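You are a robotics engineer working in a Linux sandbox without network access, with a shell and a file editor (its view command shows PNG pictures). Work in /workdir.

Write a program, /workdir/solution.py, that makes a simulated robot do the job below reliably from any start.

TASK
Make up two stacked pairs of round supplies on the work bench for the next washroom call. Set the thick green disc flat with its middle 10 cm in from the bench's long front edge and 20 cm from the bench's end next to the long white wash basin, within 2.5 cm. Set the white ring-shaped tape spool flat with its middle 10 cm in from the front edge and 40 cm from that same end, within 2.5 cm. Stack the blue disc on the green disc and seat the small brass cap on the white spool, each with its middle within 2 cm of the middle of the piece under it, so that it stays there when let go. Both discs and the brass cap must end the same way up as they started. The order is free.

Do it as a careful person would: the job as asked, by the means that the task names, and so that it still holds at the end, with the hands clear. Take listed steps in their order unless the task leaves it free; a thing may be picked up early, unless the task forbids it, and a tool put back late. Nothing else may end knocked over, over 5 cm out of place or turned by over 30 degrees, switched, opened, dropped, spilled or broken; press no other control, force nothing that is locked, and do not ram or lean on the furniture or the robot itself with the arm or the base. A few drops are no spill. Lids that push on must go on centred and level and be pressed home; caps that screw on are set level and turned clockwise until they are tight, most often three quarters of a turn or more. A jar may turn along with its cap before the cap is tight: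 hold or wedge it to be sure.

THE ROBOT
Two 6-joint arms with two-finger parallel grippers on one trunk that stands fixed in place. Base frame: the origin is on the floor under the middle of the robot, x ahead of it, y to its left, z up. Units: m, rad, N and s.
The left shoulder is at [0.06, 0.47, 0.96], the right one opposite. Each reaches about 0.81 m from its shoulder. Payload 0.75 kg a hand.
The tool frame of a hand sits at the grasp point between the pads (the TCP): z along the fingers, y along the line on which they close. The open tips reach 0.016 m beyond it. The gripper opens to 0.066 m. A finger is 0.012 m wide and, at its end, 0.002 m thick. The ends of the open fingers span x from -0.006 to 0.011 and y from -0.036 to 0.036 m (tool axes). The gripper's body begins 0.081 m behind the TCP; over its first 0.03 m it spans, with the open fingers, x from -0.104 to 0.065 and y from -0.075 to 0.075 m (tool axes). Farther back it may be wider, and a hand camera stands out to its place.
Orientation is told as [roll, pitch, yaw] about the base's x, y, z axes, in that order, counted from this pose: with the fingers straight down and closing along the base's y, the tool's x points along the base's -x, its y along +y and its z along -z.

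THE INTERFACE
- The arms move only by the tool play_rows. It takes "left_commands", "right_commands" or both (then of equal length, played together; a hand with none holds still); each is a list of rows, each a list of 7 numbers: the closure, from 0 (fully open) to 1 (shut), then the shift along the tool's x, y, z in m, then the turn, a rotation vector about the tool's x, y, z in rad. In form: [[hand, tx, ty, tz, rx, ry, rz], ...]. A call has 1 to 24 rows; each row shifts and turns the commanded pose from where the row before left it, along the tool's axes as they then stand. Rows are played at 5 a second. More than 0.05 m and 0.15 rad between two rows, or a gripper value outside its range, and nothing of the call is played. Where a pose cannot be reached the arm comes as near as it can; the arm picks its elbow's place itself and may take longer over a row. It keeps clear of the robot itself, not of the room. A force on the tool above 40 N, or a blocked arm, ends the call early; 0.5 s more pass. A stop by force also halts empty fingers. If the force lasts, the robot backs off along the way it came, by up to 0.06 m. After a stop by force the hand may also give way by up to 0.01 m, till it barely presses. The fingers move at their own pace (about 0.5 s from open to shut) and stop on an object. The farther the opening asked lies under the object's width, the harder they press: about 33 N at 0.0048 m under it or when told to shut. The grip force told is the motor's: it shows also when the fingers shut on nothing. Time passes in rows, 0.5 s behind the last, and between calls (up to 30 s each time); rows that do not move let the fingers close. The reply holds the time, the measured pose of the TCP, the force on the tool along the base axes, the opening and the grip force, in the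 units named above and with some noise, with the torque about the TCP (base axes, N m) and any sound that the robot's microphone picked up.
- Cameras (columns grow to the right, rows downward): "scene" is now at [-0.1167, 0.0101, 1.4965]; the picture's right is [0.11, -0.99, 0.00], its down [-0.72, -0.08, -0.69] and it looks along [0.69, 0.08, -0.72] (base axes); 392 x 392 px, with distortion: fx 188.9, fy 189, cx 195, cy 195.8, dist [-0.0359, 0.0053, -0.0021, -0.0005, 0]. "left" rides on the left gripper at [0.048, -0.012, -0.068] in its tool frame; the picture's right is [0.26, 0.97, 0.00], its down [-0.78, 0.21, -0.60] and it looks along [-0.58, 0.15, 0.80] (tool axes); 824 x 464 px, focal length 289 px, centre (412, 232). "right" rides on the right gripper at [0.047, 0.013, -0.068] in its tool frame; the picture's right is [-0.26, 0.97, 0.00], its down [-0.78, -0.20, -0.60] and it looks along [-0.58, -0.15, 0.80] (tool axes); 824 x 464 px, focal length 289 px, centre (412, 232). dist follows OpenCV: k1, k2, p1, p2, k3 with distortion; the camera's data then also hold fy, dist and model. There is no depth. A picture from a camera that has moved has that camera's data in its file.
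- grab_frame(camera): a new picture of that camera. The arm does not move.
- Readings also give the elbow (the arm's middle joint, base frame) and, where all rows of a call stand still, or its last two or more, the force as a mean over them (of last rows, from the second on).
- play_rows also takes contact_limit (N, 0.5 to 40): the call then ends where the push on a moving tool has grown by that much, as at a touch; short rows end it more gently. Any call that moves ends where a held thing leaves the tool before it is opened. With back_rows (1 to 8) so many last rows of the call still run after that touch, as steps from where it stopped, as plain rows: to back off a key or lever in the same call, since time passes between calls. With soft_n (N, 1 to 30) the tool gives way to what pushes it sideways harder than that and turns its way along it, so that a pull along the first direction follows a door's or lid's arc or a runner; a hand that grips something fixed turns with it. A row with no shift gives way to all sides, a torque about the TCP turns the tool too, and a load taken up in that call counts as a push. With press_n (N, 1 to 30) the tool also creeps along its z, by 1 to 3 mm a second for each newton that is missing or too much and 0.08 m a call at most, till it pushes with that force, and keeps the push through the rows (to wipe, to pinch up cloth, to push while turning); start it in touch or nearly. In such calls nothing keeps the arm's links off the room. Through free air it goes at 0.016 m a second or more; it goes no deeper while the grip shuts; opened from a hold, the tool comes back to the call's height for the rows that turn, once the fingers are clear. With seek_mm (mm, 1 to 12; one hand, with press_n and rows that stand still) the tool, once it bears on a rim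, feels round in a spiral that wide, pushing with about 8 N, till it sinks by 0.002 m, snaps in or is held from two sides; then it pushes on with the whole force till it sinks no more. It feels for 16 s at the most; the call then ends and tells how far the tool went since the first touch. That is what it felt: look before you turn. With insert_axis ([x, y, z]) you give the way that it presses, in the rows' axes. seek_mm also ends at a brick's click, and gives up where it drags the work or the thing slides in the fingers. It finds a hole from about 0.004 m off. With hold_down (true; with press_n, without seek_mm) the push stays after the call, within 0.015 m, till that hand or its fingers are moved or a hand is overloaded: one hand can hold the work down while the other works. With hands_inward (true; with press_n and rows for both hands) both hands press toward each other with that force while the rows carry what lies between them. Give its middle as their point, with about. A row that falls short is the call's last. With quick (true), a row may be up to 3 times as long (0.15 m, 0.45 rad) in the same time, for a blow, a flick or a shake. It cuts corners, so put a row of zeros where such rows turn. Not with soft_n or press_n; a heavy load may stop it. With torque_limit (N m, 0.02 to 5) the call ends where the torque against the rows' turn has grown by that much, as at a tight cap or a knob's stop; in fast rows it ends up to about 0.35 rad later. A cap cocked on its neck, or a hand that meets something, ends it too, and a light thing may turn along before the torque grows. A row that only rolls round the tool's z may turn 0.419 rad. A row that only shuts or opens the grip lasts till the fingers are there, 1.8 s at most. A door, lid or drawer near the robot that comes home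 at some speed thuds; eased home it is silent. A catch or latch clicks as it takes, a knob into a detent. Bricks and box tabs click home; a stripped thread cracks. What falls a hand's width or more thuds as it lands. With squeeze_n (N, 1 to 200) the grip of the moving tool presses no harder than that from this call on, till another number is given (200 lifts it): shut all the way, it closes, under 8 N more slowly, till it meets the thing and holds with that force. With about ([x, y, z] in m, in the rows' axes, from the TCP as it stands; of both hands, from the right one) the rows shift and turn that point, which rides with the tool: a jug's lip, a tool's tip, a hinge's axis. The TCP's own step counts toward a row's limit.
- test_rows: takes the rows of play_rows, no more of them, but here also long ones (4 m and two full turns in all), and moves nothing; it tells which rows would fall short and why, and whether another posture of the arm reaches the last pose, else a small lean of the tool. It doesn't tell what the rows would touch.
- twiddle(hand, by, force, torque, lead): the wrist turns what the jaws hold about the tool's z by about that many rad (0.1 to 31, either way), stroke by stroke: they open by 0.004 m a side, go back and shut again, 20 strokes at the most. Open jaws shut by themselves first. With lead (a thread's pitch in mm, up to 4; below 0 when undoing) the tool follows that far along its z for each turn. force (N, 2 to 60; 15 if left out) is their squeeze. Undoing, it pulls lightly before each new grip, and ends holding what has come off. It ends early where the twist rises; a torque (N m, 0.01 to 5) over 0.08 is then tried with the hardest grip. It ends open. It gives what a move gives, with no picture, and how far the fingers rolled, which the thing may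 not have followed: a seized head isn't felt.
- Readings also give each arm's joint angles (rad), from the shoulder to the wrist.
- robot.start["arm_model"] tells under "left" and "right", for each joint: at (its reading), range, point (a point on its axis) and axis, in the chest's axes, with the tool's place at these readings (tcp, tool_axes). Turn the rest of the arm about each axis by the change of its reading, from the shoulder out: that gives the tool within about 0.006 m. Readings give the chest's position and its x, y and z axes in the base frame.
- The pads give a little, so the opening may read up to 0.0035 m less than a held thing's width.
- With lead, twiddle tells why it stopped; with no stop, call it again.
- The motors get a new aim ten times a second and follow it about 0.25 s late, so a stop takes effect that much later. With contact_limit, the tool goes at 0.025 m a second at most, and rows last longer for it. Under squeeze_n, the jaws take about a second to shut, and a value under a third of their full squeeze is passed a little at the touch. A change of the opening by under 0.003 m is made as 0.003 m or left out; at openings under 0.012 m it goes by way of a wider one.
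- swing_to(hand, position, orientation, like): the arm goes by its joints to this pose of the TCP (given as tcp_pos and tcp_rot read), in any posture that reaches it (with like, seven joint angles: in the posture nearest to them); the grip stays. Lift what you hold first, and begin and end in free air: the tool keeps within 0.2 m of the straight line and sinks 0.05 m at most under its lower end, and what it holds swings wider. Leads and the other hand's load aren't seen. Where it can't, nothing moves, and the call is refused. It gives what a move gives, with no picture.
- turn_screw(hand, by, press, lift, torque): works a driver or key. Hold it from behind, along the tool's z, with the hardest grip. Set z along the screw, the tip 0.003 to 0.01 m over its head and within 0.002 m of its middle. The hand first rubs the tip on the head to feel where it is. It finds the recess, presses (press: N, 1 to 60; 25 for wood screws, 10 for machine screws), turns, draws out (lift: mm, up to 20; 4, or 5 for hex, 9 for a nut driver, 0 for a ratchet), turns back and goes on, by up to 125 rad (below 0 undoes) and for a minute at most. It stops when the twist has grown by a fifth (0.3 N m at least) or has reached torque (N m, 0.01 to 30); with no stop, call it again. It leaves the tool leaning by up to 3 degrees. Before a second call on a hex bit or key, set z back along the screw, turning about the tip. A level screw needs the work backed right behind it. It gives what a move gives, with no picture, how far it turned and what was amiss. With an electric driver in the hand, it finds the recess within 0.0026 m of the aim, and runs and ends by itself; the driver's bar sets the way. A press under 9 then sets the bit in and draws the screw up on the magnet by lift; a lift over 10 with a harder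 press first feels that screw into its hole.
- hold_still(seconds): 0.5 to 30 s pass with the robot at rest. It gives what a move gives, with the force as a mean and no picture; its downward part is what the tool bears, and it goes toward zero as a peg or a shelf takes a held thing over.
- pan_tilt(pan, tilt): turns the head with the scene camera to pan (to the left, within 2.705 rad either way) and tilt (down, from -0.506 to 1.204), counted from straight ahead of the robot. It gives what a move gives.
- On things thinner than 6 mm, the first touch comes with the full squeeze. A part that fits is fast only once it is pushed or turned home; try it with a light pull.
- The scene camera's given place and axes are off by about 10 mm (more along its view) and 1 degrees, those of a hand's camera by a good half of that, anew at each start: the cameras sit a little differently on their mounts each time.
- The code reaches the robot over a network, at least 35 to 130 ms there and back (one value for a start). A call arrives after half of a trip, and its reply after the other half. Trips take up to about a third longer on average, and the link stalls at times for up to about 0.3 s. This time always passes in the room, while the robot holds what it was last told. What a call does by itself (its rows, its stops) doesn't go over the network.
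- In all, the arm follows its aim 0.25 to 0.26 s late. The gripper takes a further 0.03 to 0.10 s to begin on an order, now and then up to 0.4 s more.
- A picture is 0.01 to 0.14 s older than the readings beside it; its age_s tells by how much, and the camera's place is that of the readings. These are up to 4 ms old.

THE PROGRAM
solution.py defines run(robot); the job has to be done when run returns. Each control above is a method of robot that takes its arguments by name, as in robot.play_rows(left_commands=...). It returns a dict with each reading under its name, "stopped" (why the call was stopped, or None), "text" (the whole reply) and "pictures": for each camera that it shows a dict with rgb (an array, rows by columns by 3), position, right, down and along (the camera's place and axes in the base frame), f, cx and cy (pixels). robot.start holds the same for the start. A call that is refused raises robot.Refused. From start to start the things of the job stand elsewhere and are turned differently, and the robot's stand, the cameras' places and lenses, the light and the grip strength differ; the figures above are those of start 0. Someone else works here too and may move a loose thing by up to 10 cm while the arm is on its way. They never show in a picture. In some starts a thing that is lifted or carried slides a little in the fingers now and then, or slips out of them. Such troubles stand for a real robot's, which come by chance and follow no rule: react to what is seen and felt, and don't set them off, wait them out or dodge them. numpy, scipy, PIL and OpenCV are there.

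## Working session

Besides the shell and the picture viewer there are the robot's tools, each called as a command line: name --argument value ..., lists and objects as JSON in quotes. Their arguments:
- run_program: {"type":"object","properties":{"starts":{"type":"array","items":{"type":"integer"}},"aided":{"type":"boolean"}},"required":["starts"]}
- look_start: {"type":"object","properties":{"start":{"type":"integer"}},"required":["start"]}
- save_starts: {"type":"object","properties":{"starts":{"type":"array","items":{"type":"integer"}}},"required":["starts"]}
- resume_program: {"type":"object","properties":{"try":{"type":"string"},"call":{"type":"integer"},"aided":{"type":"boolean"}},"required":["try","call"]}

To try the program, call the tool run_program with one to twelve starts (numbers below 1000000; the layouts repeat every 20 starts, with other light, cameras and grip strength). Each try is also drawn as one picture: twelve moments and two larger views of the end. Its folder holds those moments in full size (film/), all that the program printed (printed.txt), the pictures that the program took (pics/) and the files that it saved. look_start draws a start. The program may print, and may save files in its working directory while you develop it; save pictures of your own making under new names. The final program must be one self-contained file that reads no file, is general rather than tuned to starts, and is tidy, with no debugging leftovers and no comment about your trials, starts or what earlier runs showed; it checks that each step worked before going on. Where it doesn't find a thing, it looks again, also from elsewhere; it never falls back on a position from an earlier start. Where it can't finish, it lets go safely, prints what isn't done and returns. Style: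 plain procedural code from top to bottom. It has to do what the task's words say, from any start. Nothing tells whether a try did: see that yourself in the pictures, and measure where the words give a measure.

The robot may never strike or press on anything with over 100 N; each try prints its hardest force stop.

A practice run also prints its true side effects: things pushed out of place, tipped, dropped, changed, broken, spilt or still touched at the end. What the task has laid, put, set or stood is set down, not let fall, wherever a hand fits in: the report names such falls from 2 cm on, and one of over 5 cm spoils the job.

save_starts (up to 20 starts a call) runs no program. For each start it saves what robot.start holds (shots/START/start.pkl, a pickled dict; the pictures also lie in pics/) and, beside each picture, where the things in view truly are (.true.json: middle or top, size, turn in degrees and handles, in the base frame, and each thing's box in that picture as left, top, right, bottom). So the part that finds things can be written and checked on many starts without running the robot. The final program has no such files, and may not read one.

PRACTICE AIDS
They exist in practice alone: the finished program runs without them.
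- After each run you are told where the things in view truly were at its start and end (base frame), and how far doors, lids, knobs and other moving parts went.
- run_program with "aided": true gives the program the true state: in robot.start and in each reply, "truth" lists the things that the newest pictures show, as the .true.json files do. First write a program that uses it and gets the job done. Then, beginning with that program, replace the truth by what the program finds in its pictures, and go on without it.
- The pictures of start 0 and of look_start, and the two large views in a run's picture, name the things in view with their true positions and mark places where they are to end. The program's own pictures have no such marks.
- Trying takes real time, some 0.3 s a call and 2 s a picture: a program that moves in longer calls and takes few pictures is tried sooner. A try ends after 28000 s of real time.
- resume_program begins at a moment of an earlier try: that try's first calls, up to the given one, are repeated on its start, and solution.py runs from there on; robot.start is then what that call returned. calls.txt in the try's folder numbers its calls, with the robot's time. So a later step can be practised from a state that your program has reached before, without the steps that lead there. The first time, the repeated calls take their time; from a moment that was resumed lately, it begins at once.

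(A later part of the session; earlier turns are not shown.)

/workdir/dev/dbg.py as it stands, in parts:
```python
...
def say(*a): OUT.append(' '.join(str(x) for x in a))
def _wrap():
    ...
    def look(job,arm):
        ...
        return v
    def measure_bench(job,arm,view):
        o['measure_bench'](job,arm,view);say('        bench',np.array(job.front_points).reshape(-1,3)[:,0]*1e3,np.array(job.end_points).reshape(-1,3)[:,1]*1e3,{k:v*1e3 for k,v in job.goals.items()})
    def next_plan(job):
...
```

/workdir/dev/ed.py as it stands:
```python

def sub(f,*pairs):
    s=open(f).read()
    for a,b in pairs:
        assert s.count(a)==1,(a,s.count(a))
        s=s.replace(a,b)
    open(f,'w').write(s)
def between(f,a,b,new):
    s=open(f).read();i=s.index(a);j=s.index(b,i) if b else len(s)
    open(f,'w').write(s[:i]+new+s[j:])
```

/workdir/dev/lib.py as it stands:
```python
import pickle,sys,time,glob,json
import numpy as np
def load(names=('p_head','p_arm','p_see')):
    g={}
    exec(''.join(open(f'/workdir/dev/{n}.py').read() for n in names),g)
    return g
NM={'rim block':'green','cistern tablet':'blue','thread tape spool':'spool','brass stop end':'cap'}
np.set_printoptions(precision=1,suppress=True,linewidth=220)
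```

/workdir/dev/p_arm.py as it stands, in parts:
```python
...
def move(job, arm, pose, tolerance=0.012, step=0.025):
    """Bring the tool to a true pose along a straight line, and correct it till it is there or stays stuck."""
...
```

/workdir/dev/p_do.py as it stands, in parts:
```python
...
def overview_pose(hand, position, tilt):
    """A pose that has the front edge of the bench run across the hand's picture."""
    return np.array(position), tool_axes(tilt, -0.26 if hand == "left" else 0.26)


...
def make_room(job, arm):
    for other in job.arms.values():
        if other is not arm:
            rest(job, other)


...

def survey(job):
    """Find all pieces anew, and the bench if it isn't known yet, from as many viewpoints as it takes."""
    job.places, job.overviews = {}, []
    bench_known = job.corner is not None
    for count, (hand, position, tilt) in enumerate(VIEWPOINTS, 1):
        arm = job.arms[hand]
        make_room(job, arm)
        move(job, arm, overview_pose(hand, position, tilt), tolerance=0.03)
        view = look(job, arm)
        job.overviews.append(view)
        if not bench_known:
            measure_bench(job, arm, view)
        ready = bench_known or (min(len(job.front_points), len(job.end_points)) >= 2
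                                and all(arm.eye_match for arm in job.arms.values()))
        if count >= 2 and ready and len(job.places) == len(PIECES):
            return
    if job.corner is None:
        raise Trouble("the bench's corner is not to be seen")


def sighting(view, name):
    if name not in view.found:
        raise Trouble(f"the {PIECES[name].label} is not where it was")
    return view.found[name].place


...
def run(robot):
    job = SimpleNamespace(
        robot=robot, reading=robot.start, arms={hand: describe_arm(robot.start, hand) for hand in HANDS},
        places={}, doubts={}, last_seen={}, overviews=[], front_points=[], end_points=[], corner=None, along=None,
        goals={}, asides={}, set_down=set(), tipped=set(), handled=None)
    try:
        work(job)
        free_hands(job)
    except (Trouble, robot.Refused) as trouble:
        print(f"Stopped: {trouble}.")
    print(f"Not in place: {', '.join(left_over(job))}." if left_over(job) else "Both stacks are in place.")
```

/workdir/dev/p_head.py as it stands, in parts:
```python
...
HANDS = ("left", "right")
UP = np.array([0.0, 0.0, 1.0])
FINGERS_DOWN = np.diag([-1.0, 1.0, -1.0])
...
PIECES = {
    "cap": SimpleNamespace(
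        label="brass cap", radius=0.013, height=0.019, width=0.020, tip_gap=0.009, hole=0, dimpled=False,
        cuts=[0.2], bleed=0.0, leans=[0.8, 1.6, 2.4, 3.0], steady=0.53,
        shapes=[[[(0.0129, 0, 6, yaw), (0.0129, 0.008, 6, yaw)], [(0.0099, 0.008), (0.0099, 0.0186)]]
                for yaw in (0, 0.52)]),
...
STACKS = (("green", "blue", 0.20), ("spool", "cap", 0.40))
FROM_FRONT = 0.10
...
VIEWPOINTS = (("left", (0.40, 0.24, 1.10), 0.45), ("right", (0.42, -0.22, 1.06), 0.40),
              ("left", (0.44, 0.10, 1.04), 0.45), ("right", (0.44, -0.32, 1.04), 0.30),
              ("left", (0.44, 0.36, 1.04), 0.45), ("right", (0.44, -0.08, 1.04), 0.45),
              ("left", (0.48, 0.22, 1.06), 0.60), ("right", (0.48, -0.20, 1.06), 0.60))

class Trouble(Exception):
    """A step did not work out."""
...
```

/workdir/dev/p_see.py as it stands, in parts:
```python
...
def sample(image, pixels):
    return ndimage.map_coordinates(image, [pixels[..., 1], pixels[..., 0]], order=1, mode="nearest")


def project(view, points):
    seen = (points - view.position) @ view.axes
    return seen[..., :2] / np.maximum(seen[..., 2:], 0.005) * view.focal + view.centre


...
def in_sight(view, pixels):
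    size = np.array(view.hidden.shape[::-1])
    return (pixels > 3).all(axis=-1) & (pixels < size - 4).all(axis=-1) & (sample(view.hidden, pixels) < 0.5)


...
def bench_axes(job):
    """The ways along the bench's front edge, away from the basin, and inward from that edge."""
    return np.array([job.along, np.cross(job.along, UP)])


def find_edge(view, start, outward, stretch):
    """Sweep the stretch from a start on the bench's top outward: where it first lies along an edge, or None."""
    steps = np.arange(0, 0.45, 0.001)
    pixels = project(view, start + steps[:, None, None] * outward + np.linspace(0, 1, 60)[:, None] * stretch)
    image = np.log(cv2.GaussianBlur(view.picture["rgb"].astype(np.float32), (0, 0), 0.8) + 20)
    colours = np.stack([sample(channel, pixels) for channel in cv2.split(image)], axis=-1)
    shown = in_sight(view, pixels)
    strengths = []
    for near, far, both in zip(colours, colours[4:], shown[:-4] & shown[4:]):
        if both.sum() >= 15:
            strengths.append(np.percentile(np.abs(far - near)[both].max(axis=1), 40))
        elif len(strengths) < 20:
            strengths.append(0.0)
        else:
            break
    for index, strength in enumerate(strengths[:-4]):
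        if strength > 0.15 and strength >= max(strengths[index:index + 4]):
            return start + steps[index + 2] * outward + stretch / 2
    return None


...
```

```bash
cd /workdir; cat > dev/an33.py <<'E'
import sys,pickle
sys.path.insert(0,'/workdir/dev')
import numpy as np, cv2
from lib import load
from types import SimpleNamespace
S=SimpleNamespace(**load())
D=pickle.load(open('/tmp/overviews.pkl','rb'))
def prof(view,start,outward,stretch):
    steps = np.arange(0, 0.45, 0.001)
    pixels = S.project(view, start + steps[:, None, None] * outward + np.linspace(0, 1, 60)[:, None] * stretch)
    image = np.log(cv2.GaussianBlur(view.picture["rgb"].astype(np.float32), (0, 0), 0.8) + 20)
    colours = np.stack([S.sample(channel, pixels) for channel in cv2.split(image)], axis=-1)
    view.hidden=view.hidden.astype(np.float32);shown = S.in_sight(view, pixels)
    st=[]
    for near, far, both in zip(colours, colours[4:], shown[:-4] & shown[4:]):
        st.append(np.percentile(np.abs(far - near)[both].max(axis=1), 40) if both.sum()>=15 else np.nan)
    return steps[2:-2],np.array(st)
seen=set()
for run,end,views in D:
    s=run.split('start')[-1]
    line=''
    for i,(h,v,places) in enumerate(views):
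        if h!='right' or v.level is None: continue
        ym=min(p[1] for p in places.values())
        x,st=prof(v,np.array([.514,ym,v.level]),np.array([0,-1.,0]),np.array([.1,0,0]));y=ym-x
        at=np.abs(y-end)<.014;ins=y>end+.014
        f=lambda a:np.nanmax(a) if np.isfinite(a).any() else np.nan
        line+=' | v%d at %.2f in %.2f nan %2d'%(i,f(st[at]),f(st[ins]),np.isnan(st[ins|at]).sum())
    if s in seen: continue
    seen.add(s);print(run.rjust(13),end,line)
E
python3 dev/an33.py
```

```text
 s/017_start0 -0.26  | v1 at 0.57 in nan nan 13 | v3 at 0.33 in 0.01 nan  6
 s/017_start1 -0.31  | v1 at 0.47 in 0.04 nan  0 | v3 at 0.63 in 0.03 nan  0
 /017_start13 -0.26  | v1 at 0.28 in 0.03 nan  0 | v3 at 0.45 in 0.05 nan 27 | v5 at 0.45 in 0.27 nan  0
 /017_start15 -0.31  | v1 at 0.58 in 0.04 nan 13 | v3 at 0.97 in 0.06 nan  3
 /017_start17 -0.31  | v1 at 0.57 in 0.03 nan  0 | v3 at 0.78 in 0.02 nan  0
 s/017_start2 -0.36  | v1 at 0.51 in 0.02 nan  0 | v3 at 0.57 in 0.02 nan  0
 s/017_start3 -0.26  | v1 at 0.24 in 0.04 nan  0 | v3 at 0.45 in 0.04 nan  0
 s/017_start4 -0.26  | v1 at 0.29 in 0.05 nan  0 | v3 at 0.40 in 0.03 nan 18
 s/017_start5 -0.31  | v1 at 0.56 in 0.03 nan  0 | v3 at 0.77 in 0.04 nan  0
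 s/017_start6 -0.26  | v1 at 0.39 in 0.03 nan  0 | v3 at 0.47 in 0.04 nan  0
 s/017_start7 -0.31  | v1 at 0.47 in 0.05 nan  0 | v3 at 0.89 in 0.04 nan  0
 s/017_start8 -0.31  | v1 at 0.59 in 0.03 nan  0 | v3 at 0.81 in 0.03 nan  0
 /018_start10 -0.36  | v1 at 0.55 in 0.02 nan  0 | v3 at 0.47 in 0.02 nan  0
 /018_start11 -0.26  | v1 at 0.23 in 0.06 nan  0 | v3 at 0.42 in 0.04 nan 24 | v5 at 0.47 in 0.06 nan  0
 /018_start12 -0.31  | v1 at 0.57 in 0.05 nan  0 | v3 at 0.91 in 0.06 nan  2
 /018_start14 -0.31  | v1 at 0.55 in 0.03 nan  0 | v3 at 1.00 in 0.03 nan  0
 /018_start16 -0.31  | v1 at 0.54 in 0.03 nan 14 | v3 at 0.82 in 0.05 nan  1
 /018_start18 -0.26  | v1 at 0.16 in 0.03 nan  0 | v3 at 0.36 in 0.04 nan  0
 /018_start19 -0.31  | v1 at 0.59 in 0.04 nan  0 | v3 at 1.21 in 0.09 nan 27 | v5 at 0.55 in 0.03 nan 10
 s/018_start9 -0.26  | v1 at 0.19 in 0.04 nan  0 | v3 at 0.41 in 0.05 nan  0
 030_start100 -0.26  | v1 at 0.63 in 0.01 nan  8 | v3 at 0.37 in 0.01 nan  6
 030_start101 -0.31  | v1 at 0.43 in 0.03 nan  0 | v3 at 0.86 in 0.03 nan  0
 030_start102 -0.36  | v1 at 0.57 in nan nan  0 | v3 at 0.61 in 0.01 nan  0
 030_start103 -0.26  | v1 at 0.22 in 0.03 nan  0 | v3 at 0.44 in 0.04 nan  0
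 030_start104 -0.26  | v1 at 0.22 in 0.05 nan  0 | v3 at 0.44 in 0.04 nan 26 | v5 at 0.44 in 0.04 nan  0
 030_start105 -0.31  | v1 at 0.54 in 0.03 nan  0 | v3 at 0.84 in 0.04 nan  0
 030_start106 -0.26  | v1 at 0.24 in 0.04 nan  0 | v3 at 0.48 in 0.04 nan  0
 030_start107 -0.31  | v1 at 0.57 in 0.05 nan  0 | v3 at 0.97 in 0.05 nan  0
 030_start108 -0.31  | v1 at 0.58 in 0.03 nan  0 | v3 at 1.10 in 0.03 nan  0
 030_start109 -0.26  | v1 at 0.19 in 0.03 nan  0 | v3 at 0.49 in 0.04 nan  0
 031_start110 -0.36  | v1 at 0.49 in 0.02 nan  0 | v3 at 0.53 in 0.02 nan  0
 031_start111 -0.26  | v1 at 0.21 in 0.05 nan  0 | v3 at 0.35 in 0.04 nan 25 | v5 at 0.38 in 0.06 nan  6
 031_start112 -0.31  | v1 at 0.50 in 0.05 nan  0 | v3 at 0.99 in 0.06 nan  3
 031_start113 -0.26  | v1 at 0.15 in 0.04 nan  0 | v3 at 0.38 in 0.04 nan  0
 031_start114 -0.31  | v1 at 0.59 in 0.03 nan  0 | v3 at 1.01 in 0.03 nan  0
 031_start115 -0.31  | v1 at 0.62 in 0.04 nan 12 | v3 at 1.05 in 0.05 nan  4
 031_start116 -0.31  | v1 at 0.54 in 0.02 nan 13 | v3 at 1.00 in 0.04 nan  5
 031_start117 -0.31  | v1 at 0.52 in 0.02 nan  0 | v3 at 0.78 in 0.02 nan  0
 031_start118 -0.26  | v1 at 0.23 in 0.03 nan  0 | v3 at 0.33 in 0.03 nan  0
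 031_start119 -0.31  | v1 at 0.60 in 0.03 nan  0 | v3 at 0.81 in 0.04 nan 25 | v5 at 0.67 in 0.03 nan  0
```

```bash
cd /workdir; cat > /tmp/e2.py <<'E'
import sys;sys.path.insert(0,'/workdir/dev')
from ed import sub,between
between('/workdir/dev/p_see.py','def measure_bench(',None,'''def agreeing(points, inward):
    """The most edge points that lie on one edge; of equally many, the innermost."""
    groups = [[other for other in points if abs((other - point) @ inward) < 0.015]
              for point in sorted(points, key=lambda point: -point @ inward)]
    return np.array(max(groups, key=len, default=[]))


def measure_bench(job, arm, view):
    """Set the goals by the bench's front edge and its end as seen so far. Tells whether two views agree on each."""
    if view.level is None or not job.places:
        return False
    xs, ys, _ = np.array(list(job.places.values())).T
    beside = np.clip(view.position[1], ys.min(), max(ys.min(), ys.max() - 0.15))
    job.front_points += find_edge(view, np.array([xs.min(), beside, view.level]), -AHEAD, 0.15 * LEFT)
    fronts = agreeing(job.front_points, AHEAD)
    if not len(fronts):
        return False
    middle = fronts.mean(axis=0)
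    if arm.hand == "right":
        job.end_points += find_edge(view, np.array([middle[0] + 0.012, ys.min(), view.level]), -LEFT, 0.1 * AHEAD)
    ends = agreeing(job.end_points, LEFT)
    if not len(ends):
        return False
    offsets = fronts - middle
    job.along = LEFT + AHEAD * (offsets[:, 0] @ offsets[:, 1]) / (offsets[:, 1] @ offsets[:, 1] + 0.02)
    job.along /= np.linalg.norm(job.along)
    job.corner = middle + job.along * (job.along @ (ends.mean(axis=0) - middle))
    job.goals = {lower: job.corner + [from_end, FROM_FRONT] @ bench_axes(job) for lower, _, from_end in STACKS}
    return min(len(fronts), len(ends)) >= 2
''')
sub('/workdir/dev/p_see.py',
('''outward: where it first lies along an edge, or None."""''','''outward. Lists where it first lies along an edge, if it does."""'''),
('''        if strength > 0.15 and strength >= max(strengths[index:index + 4]):
            return start + steps[index + 2] * outward + stretch / 2
    return None''','''        if strength > 0.12 and strength >= max(strengths[index:index + 4]):
            return [start + steps[index + 2] * outward + stretch / 2]
    return []'''))
sub('/workdir/dev/p_head.py',
('UP = np.array([0.0, 0.0, 1.0])','AHEAD, LEFT, UP = np.eye(3)'),
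('''              ("left", (0.44, 0.36, 1.04), 0.45), ("right", (0.44, -0.08, 1.04), 0.45),
''','''              ("right", (0.42, -0.39, 1.08), 0.35), ("left", (0.44, 0.36, 1.04), 0.45),
              ("right", (0.44, -0.08, 1.04), 0.45),
'''))
between('/workdir/dev/p_do.py','def survey(job):','def sighting(','''def survey(job):
    """Find all pieces anew, and the bench if it isn't measured yet, from as many viewpoints as it takes."""
    job.places, job.overviews, job.front_points, job.end_points = {}, [], [], []
    for count, (hand, position, tilt) in enumerate(VIEWPOINTS, 1):
        arm = job.arms[hand]
        make_room(job, arm)
        move(job, arm, overview_pose(hand, position, tilt), tolerance=0.03)
        view = look(job, arm)
        job.overviews.append(view)
        sure = job.measured or (measure_bench(job, arm, view) and all(each.eye_match for each in job.arms.values()))
        if count >= 2 and sure and len(job.places) == len(PIECES):
            break
    if job.corner is None:
        raise Trouble("the bench's corner is not to be seen")
    job.measured = True


''')
sub('/workdir/dev/p_do.py',('''end_points=[], corner=None, along=None,
        goals={},''','''end_points=[], corner=None, along=None,
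        measured=False, goals={},'''))
sub('/workdir/dev/dbg.py',("o['measure_bench'](job,arm,view);say(","r=o['measure_bench'](job,arm,view);say("),("{k:v*1e3 for k,v in job.goals.items()})","{k:v*1e3 for k,v in job.goals.items()});return r"))
E
python3 /tmp/e2.py; cat > dev/an34.py <<'E'
import sys,pickle
sys.path.insert(0,'/workdir/dev')
import numpy as np, cv2
from lib import load
from types import SimpleNamespace
S=SimpleNamespace(**load())
D=pickle.load(open('/tmp/overviews.pkl','rb'))
E=[]
for run,end,views in D:
    job=SimpleNamespace(front_points=[],end_points=[],goals={})
    for i,(h,v,places) in enumerate(views):
        job.places=places;v.hidden=v.hidden.astype(np.float32)
        ok=S.measure_bench(job,SimpleNamespace(hand=h),v)
        if ok: break
    e=np.r_[job.goals['green'][:2]-[.6,end+.2],job.goals['spool'][:2]-[.6,end+.4]]*1e3;E.append(e)
    f=np.array(job.front_points)[:,0]*1e3-500;en=np.array(job.end_points)[:,1]*1e3-end*1e3
    if not ok or np.abs(f).max()>9 or np.abs(en).max()>8: print(run,ok,i,f,en,e)
E=np.array(E);print(len(E),E.mean(0),E.std(0),np.abs(E).max(0))
E
python3 dev/an34.py
```

```text
s/017_start1 True 3 [ 9.8  4.8  9.8 -1.2] [-0.2 -6.6] [ 2.9 -3.9  6.4 -4. ]
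/017_start13 True 5 [-3.1  1.1  2.2  2.2  0.1] [ 6.1 12.1] [0.6 9.1 0.5 9.1]
s/017_start3 True 3 [9.1 0.1 1.4] [-1.9 -2.6] [ 0.5 -2.8  3.5 -2.8]
s/017_start4 True 3 [10.9 -5.5  3.8  0.5] [5.3 2.4] [-1.   3.1  4.2  3. ]
s/018_start1 True 3 [ 8.9 -0.1 10.7  4.7] [ 1.5 -6.2] [ 3.5 -2.9  6.6 -2.9]
/018_start10 True 3 [ 4.9 -1.1  9.4 -0.6] [4.1 1.2] [0.9 1.9 5.1 1.9]
/018_start11 True 5 [2.5 2.3 6.  3.1 9.1 6.3] [2.9 8. ] [4.  5.2 5.2 5.2]
/018_start19 True 5 [3.3 1.7 6.7 6.3 3.3 6. ] [-6.9 -8. ] [ 4.7 -7.4  4.5 -7.4]
/020_start19 True 5 [2.8 1.7 6.6 6.4 1.4 6.3] [-7.1 -9. ] [ 4.9 -7.9  4.2 -7.9]
s/021_start1 True 3 [ 9.1  5.1 10.1 -0.9] [ 1.2 -5.5] [ 3.3 -2.7  6.5 -2.7]
s/022_start1 True 3 [ 9.   5.   9.9 -2.1] [ 1.  -5.5] [ 2.7 -2.8  6.1 -2.8]
/023_start11 True 5 [2.4 1.7 2.3 3.2 3.2 1.4] [2.7 9.6] [2.1 6.1 2.4 6.1]
/023_start13 True 5 [-3.6 11.3 -2.6  5.4  2.8] [ 6.2 15.5] [ 6.4 12.1  0.9 12. ]
s/023_start4 True 3 [ 9.3 -5.4  9.  -0.2] [5.4 1.9] [-0.5  2.7  5.   2.6]
/027_start11 True 5 [0.7 2.7 2.4 2.2 8.2 2.1] [2.4 9.3] [2.4 5.7 3.3 5.7]Traceback (most recent call last):
  File "/workdir/dev/an34.py", line 15, in <module>
    e=np.r_[job.goals['green'][:2]-[.6,end+.2],job.goals['spool'][:2]-[.6,end+.4]]*1e3;E.append(e)
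            ~~~~~~~~~^^^^^^^^^
KeyError: 'green'
```

```bash
cd /workdir; sed -i 's/^    e=np.r_/    if not job.goals: print("NONE",run,len(views),job.front_points,job.end_points);continue\n    e=np.r_/' dev/an34.py; python3 dev/an34.py | tail -22
```

```text
s/017_start3 True 3 [9.1 0.1 1.4] [-1.9 -2.6] [ 0.5 -2.8  3.5 -2.8]
s/017_start4 True 3 [10.9 -5.5  3.8  0.5] [5.3 2.4] [-1.   3.1  4.2  3. ]
s/018_start1 True 3 [ 8.9 -0.1 10.7  4.7] [ 1.5 -6.2] [ 3.5 -2.9  6.6 -2.9]
/018_start10 True 3 [ 4.9 -1.1  9.4 -0.6] [4.1 1.2] [0.9 1.9 5.1 1.9]
/018_start11 True 5 [2.5 2.3 6.  3.1 9.1 6.3] [2.9 8. ] [4.  5.2 5.2 5.2]
/018_start19 True 5 [3.3 1.7 6.7 6.3 3.3 6. ] [-6.9 -8. ] [ 4.7 -7.4  4.5 -7.4]
/020_start19 True 5 [2.8 1.7 6.6 6.4 1.4 6.3] [-7.1 -9. ] [ 4.9 -7.9  4.2 -7.9]
s/021_start1 True 3 [ 9.1  5.1 10.1 -0.9] [ 1.2 -5.5] [ 3.3 -2.7  6.5 -2.7]
s/022_start1 True 3 [ 9.   5.   9.9 -2.1] [ 1.  -5.5] [ 2.7 -2.8  6.1 -2.8]
/023_start11 True 5 [2.4 1.7 2.3 3.2 3.2 1.4] [2.7 9.6] [2.1 6.1 2.4 6.1]
/023_start13 True 5 [-3.6 11.3 -2.6  5.4  2.8] [ 6.2 15.5] [ 6.4 12.1  0.9 12. ]
s/023_start4 True 3 [ 9.3 -5.4  9.  -0.2] [5.4 1.9] [-0.5  2.7  5.   2.6]
/027_start11 True 5 [0.7 2.7 2.4 2.2 8.2 2.1] [2.4 9.3] [2.4 5.7 3.3 5.7]
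NONE /028_start10 0 [] []
/029_start11 True 5 [ 1.9  1.5  1.9  2.9  5.9 10.6] [3.6 6.3] [4.3 5.  4.1 5. ]
030_start101 True 3 [ 8.   4.  10.3] [ 2.4 -3.4] [ 5.3 -0.8  7.2 -0.8]
030_start104 True 5 [ 5.9 -5.6  7.4  0.9  4.9 -0.3] [6.1 8.1] [-0.7  6.5  2.9  6.5]
030_start105 True 3 [7.6 4.3 2.5 0.5] [ 8.5 -0.5] [2.4 3.7 4.1 3.7]
030_start108 True 3 [7.1 9.1 7.1 3.1] [-1.1 -3.1] [ 6.2 -2.2  6.7 -2.2]
031_start115 True 3 [ 5.1  1.1  9.9 -0.1] [-2.7 -4.1] [ 1.6 -3.9  4.7 -3.9]
031_start119 True 5 [3.6 6.5 2.7 6.2 3.2 9.4] [-6.7 -6.4] [ 7.3 -6.1  5.2 -6.2]
93 [2.7 0.1 3.6 0.1] [1.9 3.4 1.9 3.4] [ 7.3 12.1  8.  12. ]
```

```bash
cd /workdir; python3 dev/an30.py '031' v | cut -c1-150; cat > dev/an35.py <<'E'
import pickle,sys,re,numpy as np
np.set_printoptions(precision=1,suppress=True,linewidth=200)
for run in sys.argv[1:]:
    L=pickle.load(open(f'/workdir/runs/{run}/log.pkl','rb'));print(run)
    for i,l in enumerate(L):
        T=l['TT']
        if 'cap' in T and 'spool' in T:
            d=(np.array(T['cap']['centre'])-T['spool']['centre'])*1e3
            if np.hypot(*d[:2])<20: print('  ',i,'t %.0f'%pickle.loads(l['pre'])[1]['clock'],'held' if pickle.loads(l['pre'])[0].held=='cap' else '    ',d,'tilt',T['cap']['tilt'],'yaw',T['cap']['yaw'],'spool',T['spool']['centre'],T['spool']['yaw'])
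E
python3 dev/an35.py 031_start112 031_start113 031_start116 030_start101 030_start105
```

```text
31_start106 l 25 [ 0.9  0.5  0.9  0.5 -1.7 -0.1 -7.3 -0.4  0.   0.  -0.1 -0.3 -1.4  0.3  0. ]
31_start110 l 40 [ 0.8  0.6  1.4 -0.2 -1.7 -0.1 -7.5 -0.1 -0.1  0.1  0.2  0.1 -0.8 -0.6  0. ]
31_start111 l 25 [ 0.9  0.5  0.5 -0.9  1.3  0.6 -9.3  0.3  0.2  0.1 -1.4 -0.   0.9  0.5  0. ]
31_start112 l 30 [-0.2 -1.4 -0.8 -0.6  0.9  0.4 -6.3 -0.4 -0.   0.2  0.5  0.3 -1.6  7.5  0. ]
31_start113 l 30 [ -0.2  -1.4  -0.2  -1.4   0.4  -0.1  -6.6   0.4   0.    0.2   0.5   0.1   0.8 -11.6   0. ]
31_start114 l 30 [ 1.1 -1.6  1.1 -1.6 -0.1 -0.1 -6.9 -0.4 -0.4  0.1  0.1  0.8 -0.2 -1.4  0. ]
31_start115 l 35 [ 0.8  0.6  0.8  0.6 -0.5 -0.6 -5.4  0.1 -0.1  0.1 -0.2 -0.4  0.8  0.6  0. ]
31_start116 l 35 [ 1.4 -0.2  1.4 -0.2 -0.7  0.3 -7.6  0.4  0.1  0.   0.2 -0.2  0.9  9.2  0. ]
31_start117 l 30 [-0.6  0.8  0.2  1.4  0.9  0.3 -5.3 -0.1 -0.1  0.1 -0.5  0.   0.8  0.6  0. ]
31_start118 l 25 [  0.9   0.5   0.    0.    2.4   0.3 -10.1   0.1   0.1   0.1  -0.2  -0.9   2.7  -0.7   0. ]
31_start119 l 30 [-1.6 -1.1 -0.2 -1.4  0.2  0.5 -7.1  0.1 -0.1  0.1 -0.7 -0.2 -2.8  0.5 12. ]
est(2) true-before(2) touch(3) relax(3) open(2) true-after(2) tilt
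cap 11 tipped 1
 mean [ 0.6 -0.1  0.5 -0.2  0.1  0.1 -7.2 -0.  -0.   0.1 -0.1 -0.   0.3  0.4  0. ]
 std  [0.6 0.9 0.7 0.9 1.2 0.3 1.5 0.3 0.1 0.1 0.5 0.4 1.2 5.3 0. ]
 |d| [ 1.   1.   1.   1.   1.4  1.4  2.8  7.6  9.2 11.7]
blue 11 tipped 0
 mean [-0.6 -0.2 -0.  -0.   0.1  0.2 -7.  -0.   0.   0.   0.1 -0.1  0.2  0.3  0. ]
 std  [1.  1.3 0.8 1.4 0.9 0.7 1.  0.2 0.2 0.1 0.4 0.3 1.1 1.1 0. ]
 |d| [1.  1.  1.  1.4 1.4 1.4 1.4 2.  2.  2.  2.2]
031_start112
   23 t 148 held [-1.  2. 27.] tilt 1 yaw 142.0 spool [0.598, 0.093, 0.867] 146.0
   24 t 149 held [-1.  0. 23.] tilt 2 yaw 143.0 spool [0.598, 0.093, 0.867] 146.0
   25 t 154 held [-2.  1. 18.] tilt 5 yaw 143.0 spool [0.599, 0.093, 0.867] 146.0
   26 t 161      [ 3.  7. 17.] tilt 0 yaw 144.0 spool [0.599, 0.093, 0.867] 146.0
   27 t 174      [ 3.  7. 17.] tilt 0 yaw 144.0 spool [0.599, 0.093, 0.867] 146.0
   28 t 176      [ 3.  7. 17.] tilt 0 yaw 144.0 spool [0.599, 0.093, 0.867] 146.0
   29 t 178      [ 3.  7. 17.] tilt 0 yaw 144.0 spool [0.599, 0.093, 0.867] 146.0
   30 t 188      [ 3.  7. 17.] tilt 0 yaw 144.0 spool [0.599, 0.093, 0.867] 146.0
   31 t 194      [ 3.  7. 17.] tilt 0 yaw 144.0 spool [0.599, 0.093, 0.867] 146.0
   32 t 204      [ 3.  7. 17.] tilt 0 yaw 144.0 spool [0.599, 0.093, 0.867] 146.0
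   33 t 208      [ 3.  7. 17.] tilt 0 yaw 144.0 spool [0.599, 0.093, 0.867] 146.0
   34 t 211      [ 3.  7. 17.] tilt 0 yaw 144.0 spool [0.599, 0.093, 0.867] 146.0
   35 t 213      [ 3.  7. 17.] tilt 0 yaw 144.0 spool [0.599, 0.093, 0.867] 146.0
   36 t 221      [ 3.  7. 17.] tilt 0 yaw 144.0 spool [0.599, 0.093, 0.867] 146.0
   37 t 226      [ 3.  7. 17.] tilt 0 yaw 144.0 spool [0.599, 0.093, 0.867] 146.0
   38 t 235      [ 3.  7. 17.] tilt 0 yaw 144.0 spool [0.599, 0.093, 0.867] 146.0
   39 t 239      [ 3.  7. 17.] tilt 0 yaw 144.0 spool [0.599, 0.093, 0.867] 146.0
   40 t 242      [ 3.  7. 17.] tilt 0 yaw 144.0 spool [0.599, 0.093, 0.867] 146.0
   41 t 244      [ 3.  7. 17.] tilt 0 yaw 144.0 spool [0.599, 0.093, 0.867] 146.0
   42 t 252      [ 3.  7. 17.] tilt 0 yaw 144.0 spool [0.599, 0.093, 0.867] 146.0
   43 t 254      [ 3.  7. 17.] tilt 0 yaw 144.0 spool [0.599, 0.093, 0.867] 146.0
   44 t 264      [ 3.  7. 17.] tilt 0 yaw 144.0 spool [0.599, 0.093, 0.867] 146.0
   45 t 267      [ 3.  7. 17.] tilt 0 yaw 144.0 spool [0.599, 0.093, 0.867] 146.0
   46 t 270      [ 3.  7. 17.] tilt 0 yaw 144.0 spool [0.599, 0.093, 0.867] 146.0
   47 t 272      [ 3.  7. 17.] tilt 0 yaw 144.0 spool [0.599, 0.093, 0.867] 146.0
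   48 t 281      [ 3.  7. 17.] tilt 0 yaw 144.0 spool [0.599, 0.093, 0.867] 146.0
   49 t 284      [ 3.  7. 17.] tilt 0 yaw 144.0 spool [0.599, 0.093, 0.867] 146.0
   50 t 287      [ 3.  7. 17.] tilt 0 yaw 144.0 spool [0.599, 0.093, 0.867] 146.0
031_start113
   28 t 168 held [-8.  4. 30.] tilt 1 yaw 176.0 spool [0.598, 0.086, 0.867] -120.0
   29 t 170 held [-1. -1. 24.] tilt 1 yaw 177.0 spool [0.598, 0.086, 0.867] -120.0
   30 t 173 held [ 0. -1. 18.] tilt 0 yaw 177.0 spool [0.598, 0.086, 0.867] -120.0
   31 t 180      [ -6. -10.  17.] tilt 0 yaw 176.0 spool [0.598, 0.086, 0.867] -120.0
   32 t 189      [ -6. -10.  17.] tilt 0 yaw 176.0 spool [0.598, 0.086, 0.867] -120.0
   33 t 192      [ -6. -10.  17.] tilt 0 yaw 176.0 spool [0.598, 0.086, 0.867] -120.0
   34 t 194      [ -6. -10.  17.] tilt 0 yaw 176.0 spool [0.598, 0.086, 0.867] -120.0
   35 t 204      [ -6. -10.  17.] tilt 0 yaw 176.0 spool [0.598, 0.086, 0.867] -120.0
   36 t 207      [ -6. -10.  17.] tilt 0 yaw 176.0 spool [0.598, 0.086, 0.867] -120.0
   37 t 210      [ -6. -10.  17.] tilt 0 yaw 176.0 spool [0.598, 0.086, 0.867] -120.0
031_start116
   25 t 155 held [-1.  2. 31.] tilt 0 yaw -53.0 spool [0.598, 0.088, 0.867] -104.0
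   26 t 156 held [ 1. -1. 25.] tilt 1 yaw -54.0 spool [0.598, 0.088, 0.867] -104.0
   27 t 159 held [ 0. -1. 17.] tilt 0 yaw -54.0 spool [0.599, 0.088, 0.867] -104.0
   28 t 168      [ 6.  7. 17.] tilt 0 yaw -51.0 spool [0.599, 0.088, 0.867] -104.0
   29 t 177      [ 6.  7. 17.] tilt 0 yaw -51.0 spool [0.599, 0.088, 0.867] -104.0
   30 t 180      [ 6.  7. 17.] tilt 0 yaw -51.0 spool [0.599, 0.088, 0.867] -104.0
   31 t 182      [ 6.  7. 17.] tilt 0 yaw -51.0 spool [0.599, 0.088, 0.867] -104.0
   32 t 191      [ 6.  7. 17.] tilt 0 yaw -51.0 spool [0.599, 0.088, 0.867] -104.0
   33 t 194      [ 6.  7. 17.] tilt 0 yaw -51.0 spool [0.599, 0.088, 0.867] -104.0
   34 t 196      [ 6.  7. 17.] tilt 0 yaw -51.0 spool [0.599, 0.088, 0.867] -104.0
030_start101
   19 t 118 held [-2. -2. 28.] tilt 1 yaw 82.0 spool [0.6, 0.091, 0.867] 164.0
   20 t 120 held [ 1. -1. 27.] tilt 1 yaw 82.0 spool [0.6, 0.091, 0.867] 164.0
   21 t 123 held [ 0.  0. 17.] tilt 0 yaw 82.0 spool [0.601, 0.091, 0.867] 164.0
   22 t 130      [-4. -5. 17.] tilt 0 yaw 82.0 spool [0.6, 0.09, 0.867] 164.0
   23 t 144      [-4. -5. 17.] tilt 0 yaw 82.0 spool [0.6, 0.09, 0.867] 164.0
   24 t 149      [-4. -5. 17.] tilt 0 yaw 82.0 spool [0.6, 0.09, 0.867] 164.0
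   25 t 151      [-4. -5. 17.] tilt 0 yaw 82.0 spool [0.6, 0.09, 0.867] 164.0
   26 t 160      [-4. -5. 17.] tilt 0 yaw 82.0 spool [0.6, 0.09, 0.867] 164.0
   27 t 163      [-4. -5. 17.] tilt 0 yaw 82.0 spool [0.6, 0.09, 0.867] 164.0
   28 t 173      [-4. -5. 17.] tilt 0 yaw 82.0 spool [0.6, 0.09, 0.867] 164.0
   29 t 177      [-4. -5. 17.] tilt 0 yaw 82.0 spool [0.6, 0.09, 0.867] 164.0
   30 t 180      [-4. -5. 17.] tilt 0 yaw 82.0 spool [0.6, 0.09, 0.867] 164.0
   31 t 182      [-4. -5. 17.] tilt 0 yaw 82.0 spool [0.6, 0.09, 0.867] 164.0
   32 t 188      [-4. -5. 17.] tilt 0 yaw 82.0 spool [0.6, 0.09, 0.867] 164.0
   33 t 191      [-4. -5. 17.] tilt 0 yaw 82.0 spool [0.6, 0.09, 0.867] 164.0
   34 t 200      [-4. -5. 17.] tilt 0 yaw 82.0 spool [0.6, 0.09, 0.867] 164.0
   35 t 203      [-4. -5. 17.] tilt 0 yaw 82.0 spool [0.6, 0.09, 0.867] 164.0
   36 t 206      [-4. -5. 17.] tilt 0 yaw 82.0 spool [0.6, 0.09, 0.867] 164.0
   37 t 208      [-4. -5. 17.] tilt 0 yaw 82.0 spool [0.6, 0.09, 0.867] 164.0
   38 t 218      [-4. -5. 17.] tilt 0 yaw 82.0 spool [0.6, 0.09, 0.867] 164.0
   39 t 221      [-4. -5. 17.] tilt 0 yaw 82.0 spool [0.6, 0.09, 0.867] 164.0
   40 t 224      [-4. -5. 17.] tilt 0 yaw 82.0 spool [0.6, 0.09, 0.867] 164.0
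030_start105
   25 t 159 held [-2.  3. 29.] tilt 0 yaw 48.0 spool [0.602, 0.094, 0.867] 123.0
   26 t 161 held [-1.  1. 25.] tilt 1 yaw 48.0 spool [0.602, 0.094, 0.867] 123.0
   27 t 166 held [-1.  1. 18.] tilt 1 yaw 47.0 spool [0.603, 0.093, 0.867] 122.0
   28 t 173      [-4.  0. 17.] tilt 0 yaw 49.0 spool [0.603, 0.092, 0.867] 122.0
   29 t 182      [-4.  0. 17.] tilt 0 yaw 49.0 spool [0.603, 0.092, 0.867] 122.0
   30 t 185      [-4.  0. 17.] tilt 0 yaw 49.0 spool [0.603, 0.092, 0.867] 122.0
   31 t 188      [-4.  0. 17.] tilt 0 yaw 49.0 spool [0.603, 0.092, 0.867] 122.0
   32 t 197      [-4.  0. 17.] tilt 0 yaw 49.0 spool [0.603, 0.092, 0.867] 122.0
   33 t 201      [-4.  0. 17.] tilt 0 yaw 49.0 spool [0.603, 0.092, 0.867] 122.0
   34 t 204      [-4.  0. 17.] tilt 0 yaw 49.0 spool [0.603, 0.092, 0.867] 122.0
```

```bash
cd /workdir; cat > dev/an36.py <<'E'
# lateral drag of the cap at release, against the tips' height over its underside
import pickle,glob,re,sys
import numpy as np
np.set_printoptions(precision=1,suppress=True,linewidth=200)
R=[]
for run in sorted(glob.glob('/workdir/runs/%s_start*'%sys.argv[1])):
    if int(run.split('/')[-1][:3])<17: continue
    try: L=pickle.load(open(run+'/log.pkl','rb'));tr=open(run+'/trace.txt').read().split('\n')
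    except Exception: continue
    plan=None
    for i,t in enumerate(tr):
        m=re.match(r"PLAN \('(cap)', '(\w+)'.*\), '(\w+)', 'tilt (\d+) yaw (\S+) (\S+)",t)
        if t.startswith('PLAN'): plan=m and m.groups();hs=[]
        if 'PRINT' in t: plan=None
        if not plan: continue
        v=lambda key,u=t:np.array(re.search(key+r'.*?\[(.*?)\]',u).group(1).replace(',',' ').split(),float)
        tilt,yaw=np.radians(float(plan[3])),np.radians(float(plan[5]))
        if 'held_at' in t:
            h=v('held_at');hs.append(-np.sin(tilt)*(5.2-h[0])-np.cos(tilt)*(16-h[2]));last=int(re.search(r'LOOK (\d+)',t).group(1))
        if 'opening 0 ' in t: op=float(t.split()[2])*1e3
        if 'TOUCH' in t: Ft=v(' F ')[2]
        if 'relax' in t: Fr=np.array(re.findall(r'\[(.*?)\]',t)[1].replace(',',' ').split(),float)[2];rz=v('relax')[2]
        if 'opening 0.042' in t and hs: oz=v('opening')[2]
        if 'LOOK' in t and 'held_at' not in t and hs:
            b=L[int(re.search(r'LOOK (\d+)',t).group(1))];a=L[last];plan=None
            if not all(k in x['T'] for k in('cap','spool') for x in(a,b)): continue
            d=((b['T']['cap']-b['T']['spool'])-(a['T']['cap']-a['T']['spool']))[:2]*1e3@[-np.sin(yaw),np.cos(yaw)]
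            R.append((abs(d),run[-12:],'tilt %.0f'%np.degrees(tilt),np.array(hs),'op %.1f Ft %.1f Fr %.1f rise %.1f openz %.1f'%(op,Ft,Fr,rz,oz),'hex %.0f'%((a['TT']['cap']['yaw']-np.degrees(yaw))%60)))
for r in sorted(R,key=lambda r:r[0]): print('%.1f'%r[0],*r[1:])
E
python3 dev/an36.py '0[123][0-9]' | tail -72
```

```text
0.0 s/017_start5 tilt 35 [8.8 8.4] op 19.1 Ft 8.2 Fr 3.0 rise -0.2 openz -1.7 hex 23
0.0 /027_start11 tilt 25 [8.9 8.8] op 19.0 Ft 2.0 Fr -4.3 rise 0.5 openz 0.9 hex 38
0.0 030_start100 tilt 25 [10.9 10.7 10.7] op 19.2 Ft 11.6 Fr -0.4 rise 0.2 openz -0.1 hex 58
0.0 030_start102 tilt 40 [9.4 9.3 9.3] op 19.1 Ft 10.3 Fr 3.1 rise 0.2 openz -0.4 hex 50
0.0 030_start103 tilt 25 [11.2 11.  10.5] op 19.1 Ft 14.0 Fr 3.1 rise 0.1 openz -0.5 hex 33
0.0 030_start104 tilt 25 [ 9.7  9.3 10. ] op 18.9 Ft 9.0 Fr 7.1 rise -0.1 openz -0.9 hex 35
0.0 030_start106 tilt 25 [13.4 13.2 13.4] op 18.9 Ft 8.6 Fr 0.8 rise 0.1 openz -2.1 hex 52
0.0 030_start109 tilt 25 [9.3 9.  9.3] op 19.0 Ft 12.7 Fr -1.5 rise 0.3 openz -1.2 hex 35
0.0 031_start106 tilt 25 [ 9.5  9.4 10.5] op 19.2 Ft 4.1 Fr -4.2 rise 0.0 openz 0.1 hex 52
0.0 031_start110 tilt 40 [8.5 8.5 8.4] op 19.2 Ft 5.6 Fr 2.9 rise 0.1 openz 0.4 hex 21
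0.0 031_start111 tilt 25 [9.9 9.6 8.9] op 19.0 Ft 13.6 Fr 5.9 rise 0.1 openz -2.8 hex 32
0.0 031_start114 tilt 30 [9.8 9.5 9.7] op 18.8 Ft 5.3 Fr -1.4 rise 0.1 openz 0.3 hex 35
0.0 031_start115 tilt 35 [8.1 8.2 8.1] op 19.0 Ft 5.5 Fr -0.2 rise 0.1 openz 0.0 hex 39
0.0 031_start117 tilt 30 [9.  8.7 9. ] op 19.0 Ft 11.8 Fr 2.0 rise 0.1 openz -0.4 hex 40
0.0 031_start118 tilt 25 [10.5 10.   9. ] op 19.0 Ft 12.9 Fr 3.7 rise 0.1 openz -0.8 hex 35
0.2 s/027_start9 tilt 25 [8.1 8. ] op 21.6 Ft 6.7 Fr -4.8 rise 0.2 openz 0.5 hex 36
0.2 s/029_start0 tilt 25 [10.4 10.3] op 18.9 Ft 9.0 Fr 0.9 rise 2.8 openz -0.1 hex 1
0.2 s/018_start3 tilt 25 [15.5 15.2] op 19.1 Ft 11.8 Fr -4.6 rise 0.4 openz 0.3 hex 32
0.2 s/029_start9 tilt 25 [6.3 6.2] op 21.6 Ft 11.6 Fr -0.1 rise 0.2 openz 0.1 hex 35
0.2 /018_start10 tilt 40 [13.  12.5] op 19.1 Ft 8.0 Fr -2.2 rise 0.0 openz -0.1 hex 9
0.2 s/029_start3 tilt 30 [9.2 9.3] op 19.1 Ft 7.2 Fr -2.4 rise -0.1 openz 0.0 hex 34
0.2 /019_start19 tilt 35 [10.7 10.3] op 18.9 Ft 10.8 Fr 3.8 rise 0.2 openz -0.1 hex 2
0.2 /018_start15 tilt 35 [9.2 9.3] op 18.8 Ft 8.7 Fr 0.3 rise -0.1 openz 0.1 hex 40
0.2 s/017_start1 tilt 35 [7.9 7.8] op 19.0 Ft 8.2 Fr -4.3 rise -0.1 openz 0.5 hex 55
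0.2 s/017_start8 tilt 35 [8.7 8.3] op 18.9 Ft 7.6 Fr -4.6 rise 0.0 openz 0.4 hex 11
0.2 /018_start12 tilt 35 [9.6 9. ] op 19.1 Ft 9.1 Fr 1.8 rise 0.0 openz -0.1 hex 54
0.3 /018_start16 tilt 35 [8.9 8.7] op 19.1 Ft 6.1 Fr -2.9 rise -1.2 openz 0.6 hex 40
0.3 /017_start13 tilt 25 [16.2 15.4] op 19.0 Ft 8.4 Fr -2.1 rise 0.2 openz 0.3 hex 30
0.3 s/027_start3 tilt 25 [9.  8.9] op 19.1 Ft 12.7 Fr 1.1 rise 0.0 openz -1.5 hex 34
0.3 s/027_start3 tilt 25 [15.2 14.5] op 19.1 Ft 11.8 Fr -0.3 rise 0.1 openz 0.4 hex 34
0.5 /027_start11 tilt 25 [9.2 8.9] op 19.1 Ft 11.6 Fr -4.8 rise 0.7 openz 0.5 hex 37
0.6 s/017_start7 tilt 35 [10.4 10.4] op 18.6 Ft 7.4 Fr -1.2 rise 0.1 openz 0.2 hex 49
0.6 /018_start17 tilt 30 [9.5 9.4] op 19.1 Ft 11.5 Fr -3.7 rise 0.2 openz 0.2 hex 40
0.6 /018_start19 tilt 35 [9.1 9. ] op 18.9 Ft 8.4 Fr -0.7 rise 0.0 openz 0.0 hex 7
0.6 /020_start14 tilt 30 [11.2 10.9] op 18.9 Ft 8.3 Fr -4.1 rise 2.8 openz 0.5 hex 39
0.6 /020_start10 tilt 40 [7.2 7.2] op 21.4 Ft 9.9 Fr -4.0 rise 0.6 openz 0.4 hex 29
0.7 /029_start11 tilt 25 [6.8 6.6] op 21.6 Ft 9.5 Fr -3.7 rise 2.0 openz 0.3 hex 30
0.7 s/029_start0 tilt 25 [7.9 7.7] op 19.2 Ft 11.6 Fr 6.0 rise 0.2 openz -0.2 hex 59
0.8 s/017_start2 tilt 40 [8.5 8.4] op 19.0 Ft 8.2 Fr -0.3 rise 0.3 openz 0.7 hex 49
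0.8 /027_start10 tilt 40 [10.8 10.6] op 19.1 Ft 13.2 Fr -3.4 rise 1.0 openz 0.5 hex 10
0.8 /017_start15 tilt 35 [10.2 10.1] op 18.8 Ft 4.8 Fr -0.3 rise -0.2 openz -3.0 hex 40
0.8 /020_start15 tilt 35 [9.8 9.5] op 19.1 Ft 8.2 Fr 0.9 rise 0.0 openz 0.4 hex 5
0.9 /018_start18 tilt 25 [10.7  9.7 10.1] op 19.0 Ft 9.8 Fr -2.1 rise 0.3 openz 0.8 hex 37
0.9 /027_start11 tilt 25 [9.  8.7] op 19.1 Ft 10.3 Fr -2.6 rise 0.2 openz 0.2 hex 35
0.9 s/027_start3 tilt 25 [8.6 8.2] op 21.6 Ft 9.3 Fr -3.9 rise 0.1 openz 0.1 hex 37
0.9 /020_start12 tilt 35 [8.1 7.5] op 19.1 Ft 6.4 Fr -4.2 rise 0.0 openz 0.5 hex 2
1.0 /020_start19 tilt 35 [8.7 7.7 7.6] op 18.3 Ft 9.9 Fr 0.7 rise 0.2 openz -1.4 hex 57
1.0 /018_start11 tilt 25 [6.7 6.4] op 21.5 Ft 9.9 Fr 0.8 rise 0.2 openz 0.0 hex 35
1.0 s/018_start1 tilt 35 [11.9 11.5] op 19.0 Ft 7.9 Fr 2.3 rise -0.1 openz -0.2 hex 0
1.1 s/017_start3 tilt 25 [9.2 8.6] op 19.1 Ft 12.0 Fr 0.9 rise 0.2 openz 0.1 hex 35
1.1 /029_start17 tilt 30 [9.1 8.7] op 19.1 Ft 9.8 Fr 2.2 rise 0.2 openz 0.0 hex 39
1.1 /017_start17 tilt 30 [10.3 10.3] op 19.1 Ft 11.7 Fr -3.1 rise 0.3 openz 0.1 hex 39
1.2 s/017_start4 tilt 25 [8.1 8. ] op 21.4 Ft 9.5 Fr 1.0 rise 0.0 openz 0.1 hex 25
1.2 s/018_start9 tilt 25 [10.3  9.9] op 18.8 Ft 9.0 Fr 2.8 rise 0.3 openz 0.0 hex 0
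1.2 /027_start11 tilt 25 [9.3 8.9] op 19.0 Ft 9.6 Fr -4.1 rise 0.2 openz 0.3 hex 37
1.2 /029_start10 tilt 40 [10.2  9.9] op 19.1 Ft 2.3 Fr -4.4 rise 0.4 openz 0.4 hex 9
1.4 s/027_start3 tilt 30 [9.4 8.9] op 19.1 Ft 8.3 Fr -3.9 rise 0.0 openz 0.4 hex 35
1.4 030_start107 tilt 35 [9.4 9.2 9.1] op 18.7 Ft 2.2 Fr -3.1 rise 0.0 openz 0.3 hex 50
1.4 030_start108 tilt 35 [8.3 8.  7.7] op 19.0 Ft 9.5 Fr -1.3 rise 0.3 openz -0.4 hex 14
1.4 s/020_start2 tilt 45 [7.3 7.2 7.4 6.6] op 21.6 Ft 0.5 Fr -2.5 rise 0.1 openz -4.5 hex 26
1.6 031_start119 tilt 30 [8.6 8.2 8.8] op 18.9 Ft 14.6 Fr 2.6 rise 0.1 openz -0.4 hex 21
1.7 s/017_start6 tilt 25 [11.5 11.3] op 19.1 Ft 13.1 Fr -5.3 rise 0.9 openz 1.4 hex 52
2.5 030_start105 tilt 30 [9.  8.7 9.2] op 19.1 Ft 8.1 Fr 3.1 rise 0.2 openz -0.5 hex 22
3.0 /018_start14 tilt 30 [9.6 9.5] op 19.0 Ft 0.7 Fr -4.4 rise 2.1 openz 0.5 hex 35
3.1 /027_start17 tilt 30 [6.7 6.3] op 21.7 Ft 7.9 Fr 1.8 rise 0.8 openz 0.3 hex 37
3.9 s/017_start0 tilt 25 [7.4 7.5] op 18.9 Ft 15.9 Fr -2.7 rise 0.3 openz 0.4 hex 59
6.4 030_start101 tilt 35 [8.4 8.2 8.1] op 19.1 Ft 8.3 Fr 3.4 rise -0.5 openz 0.0 hex 57
7.8 031_start112 tilt 30 [9.7 9.7 9.2] op 18.8 Ft 11.2 Fr -0.3 rise 0.2 openz -0.7 hex 58
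10.0 031_start116 tilt 35 [8.7 8.4 8.6] op 19.2 Ft 7.5 Fr 3.1 rise 0.0 openz 0.2 hex 41
10.8 031_start113 tilt 30 [8.4 8.1 8.3] op 20.4 Ft 9.4 Fr 5.9 rise 0.2 openz -0.1 hex 32
```

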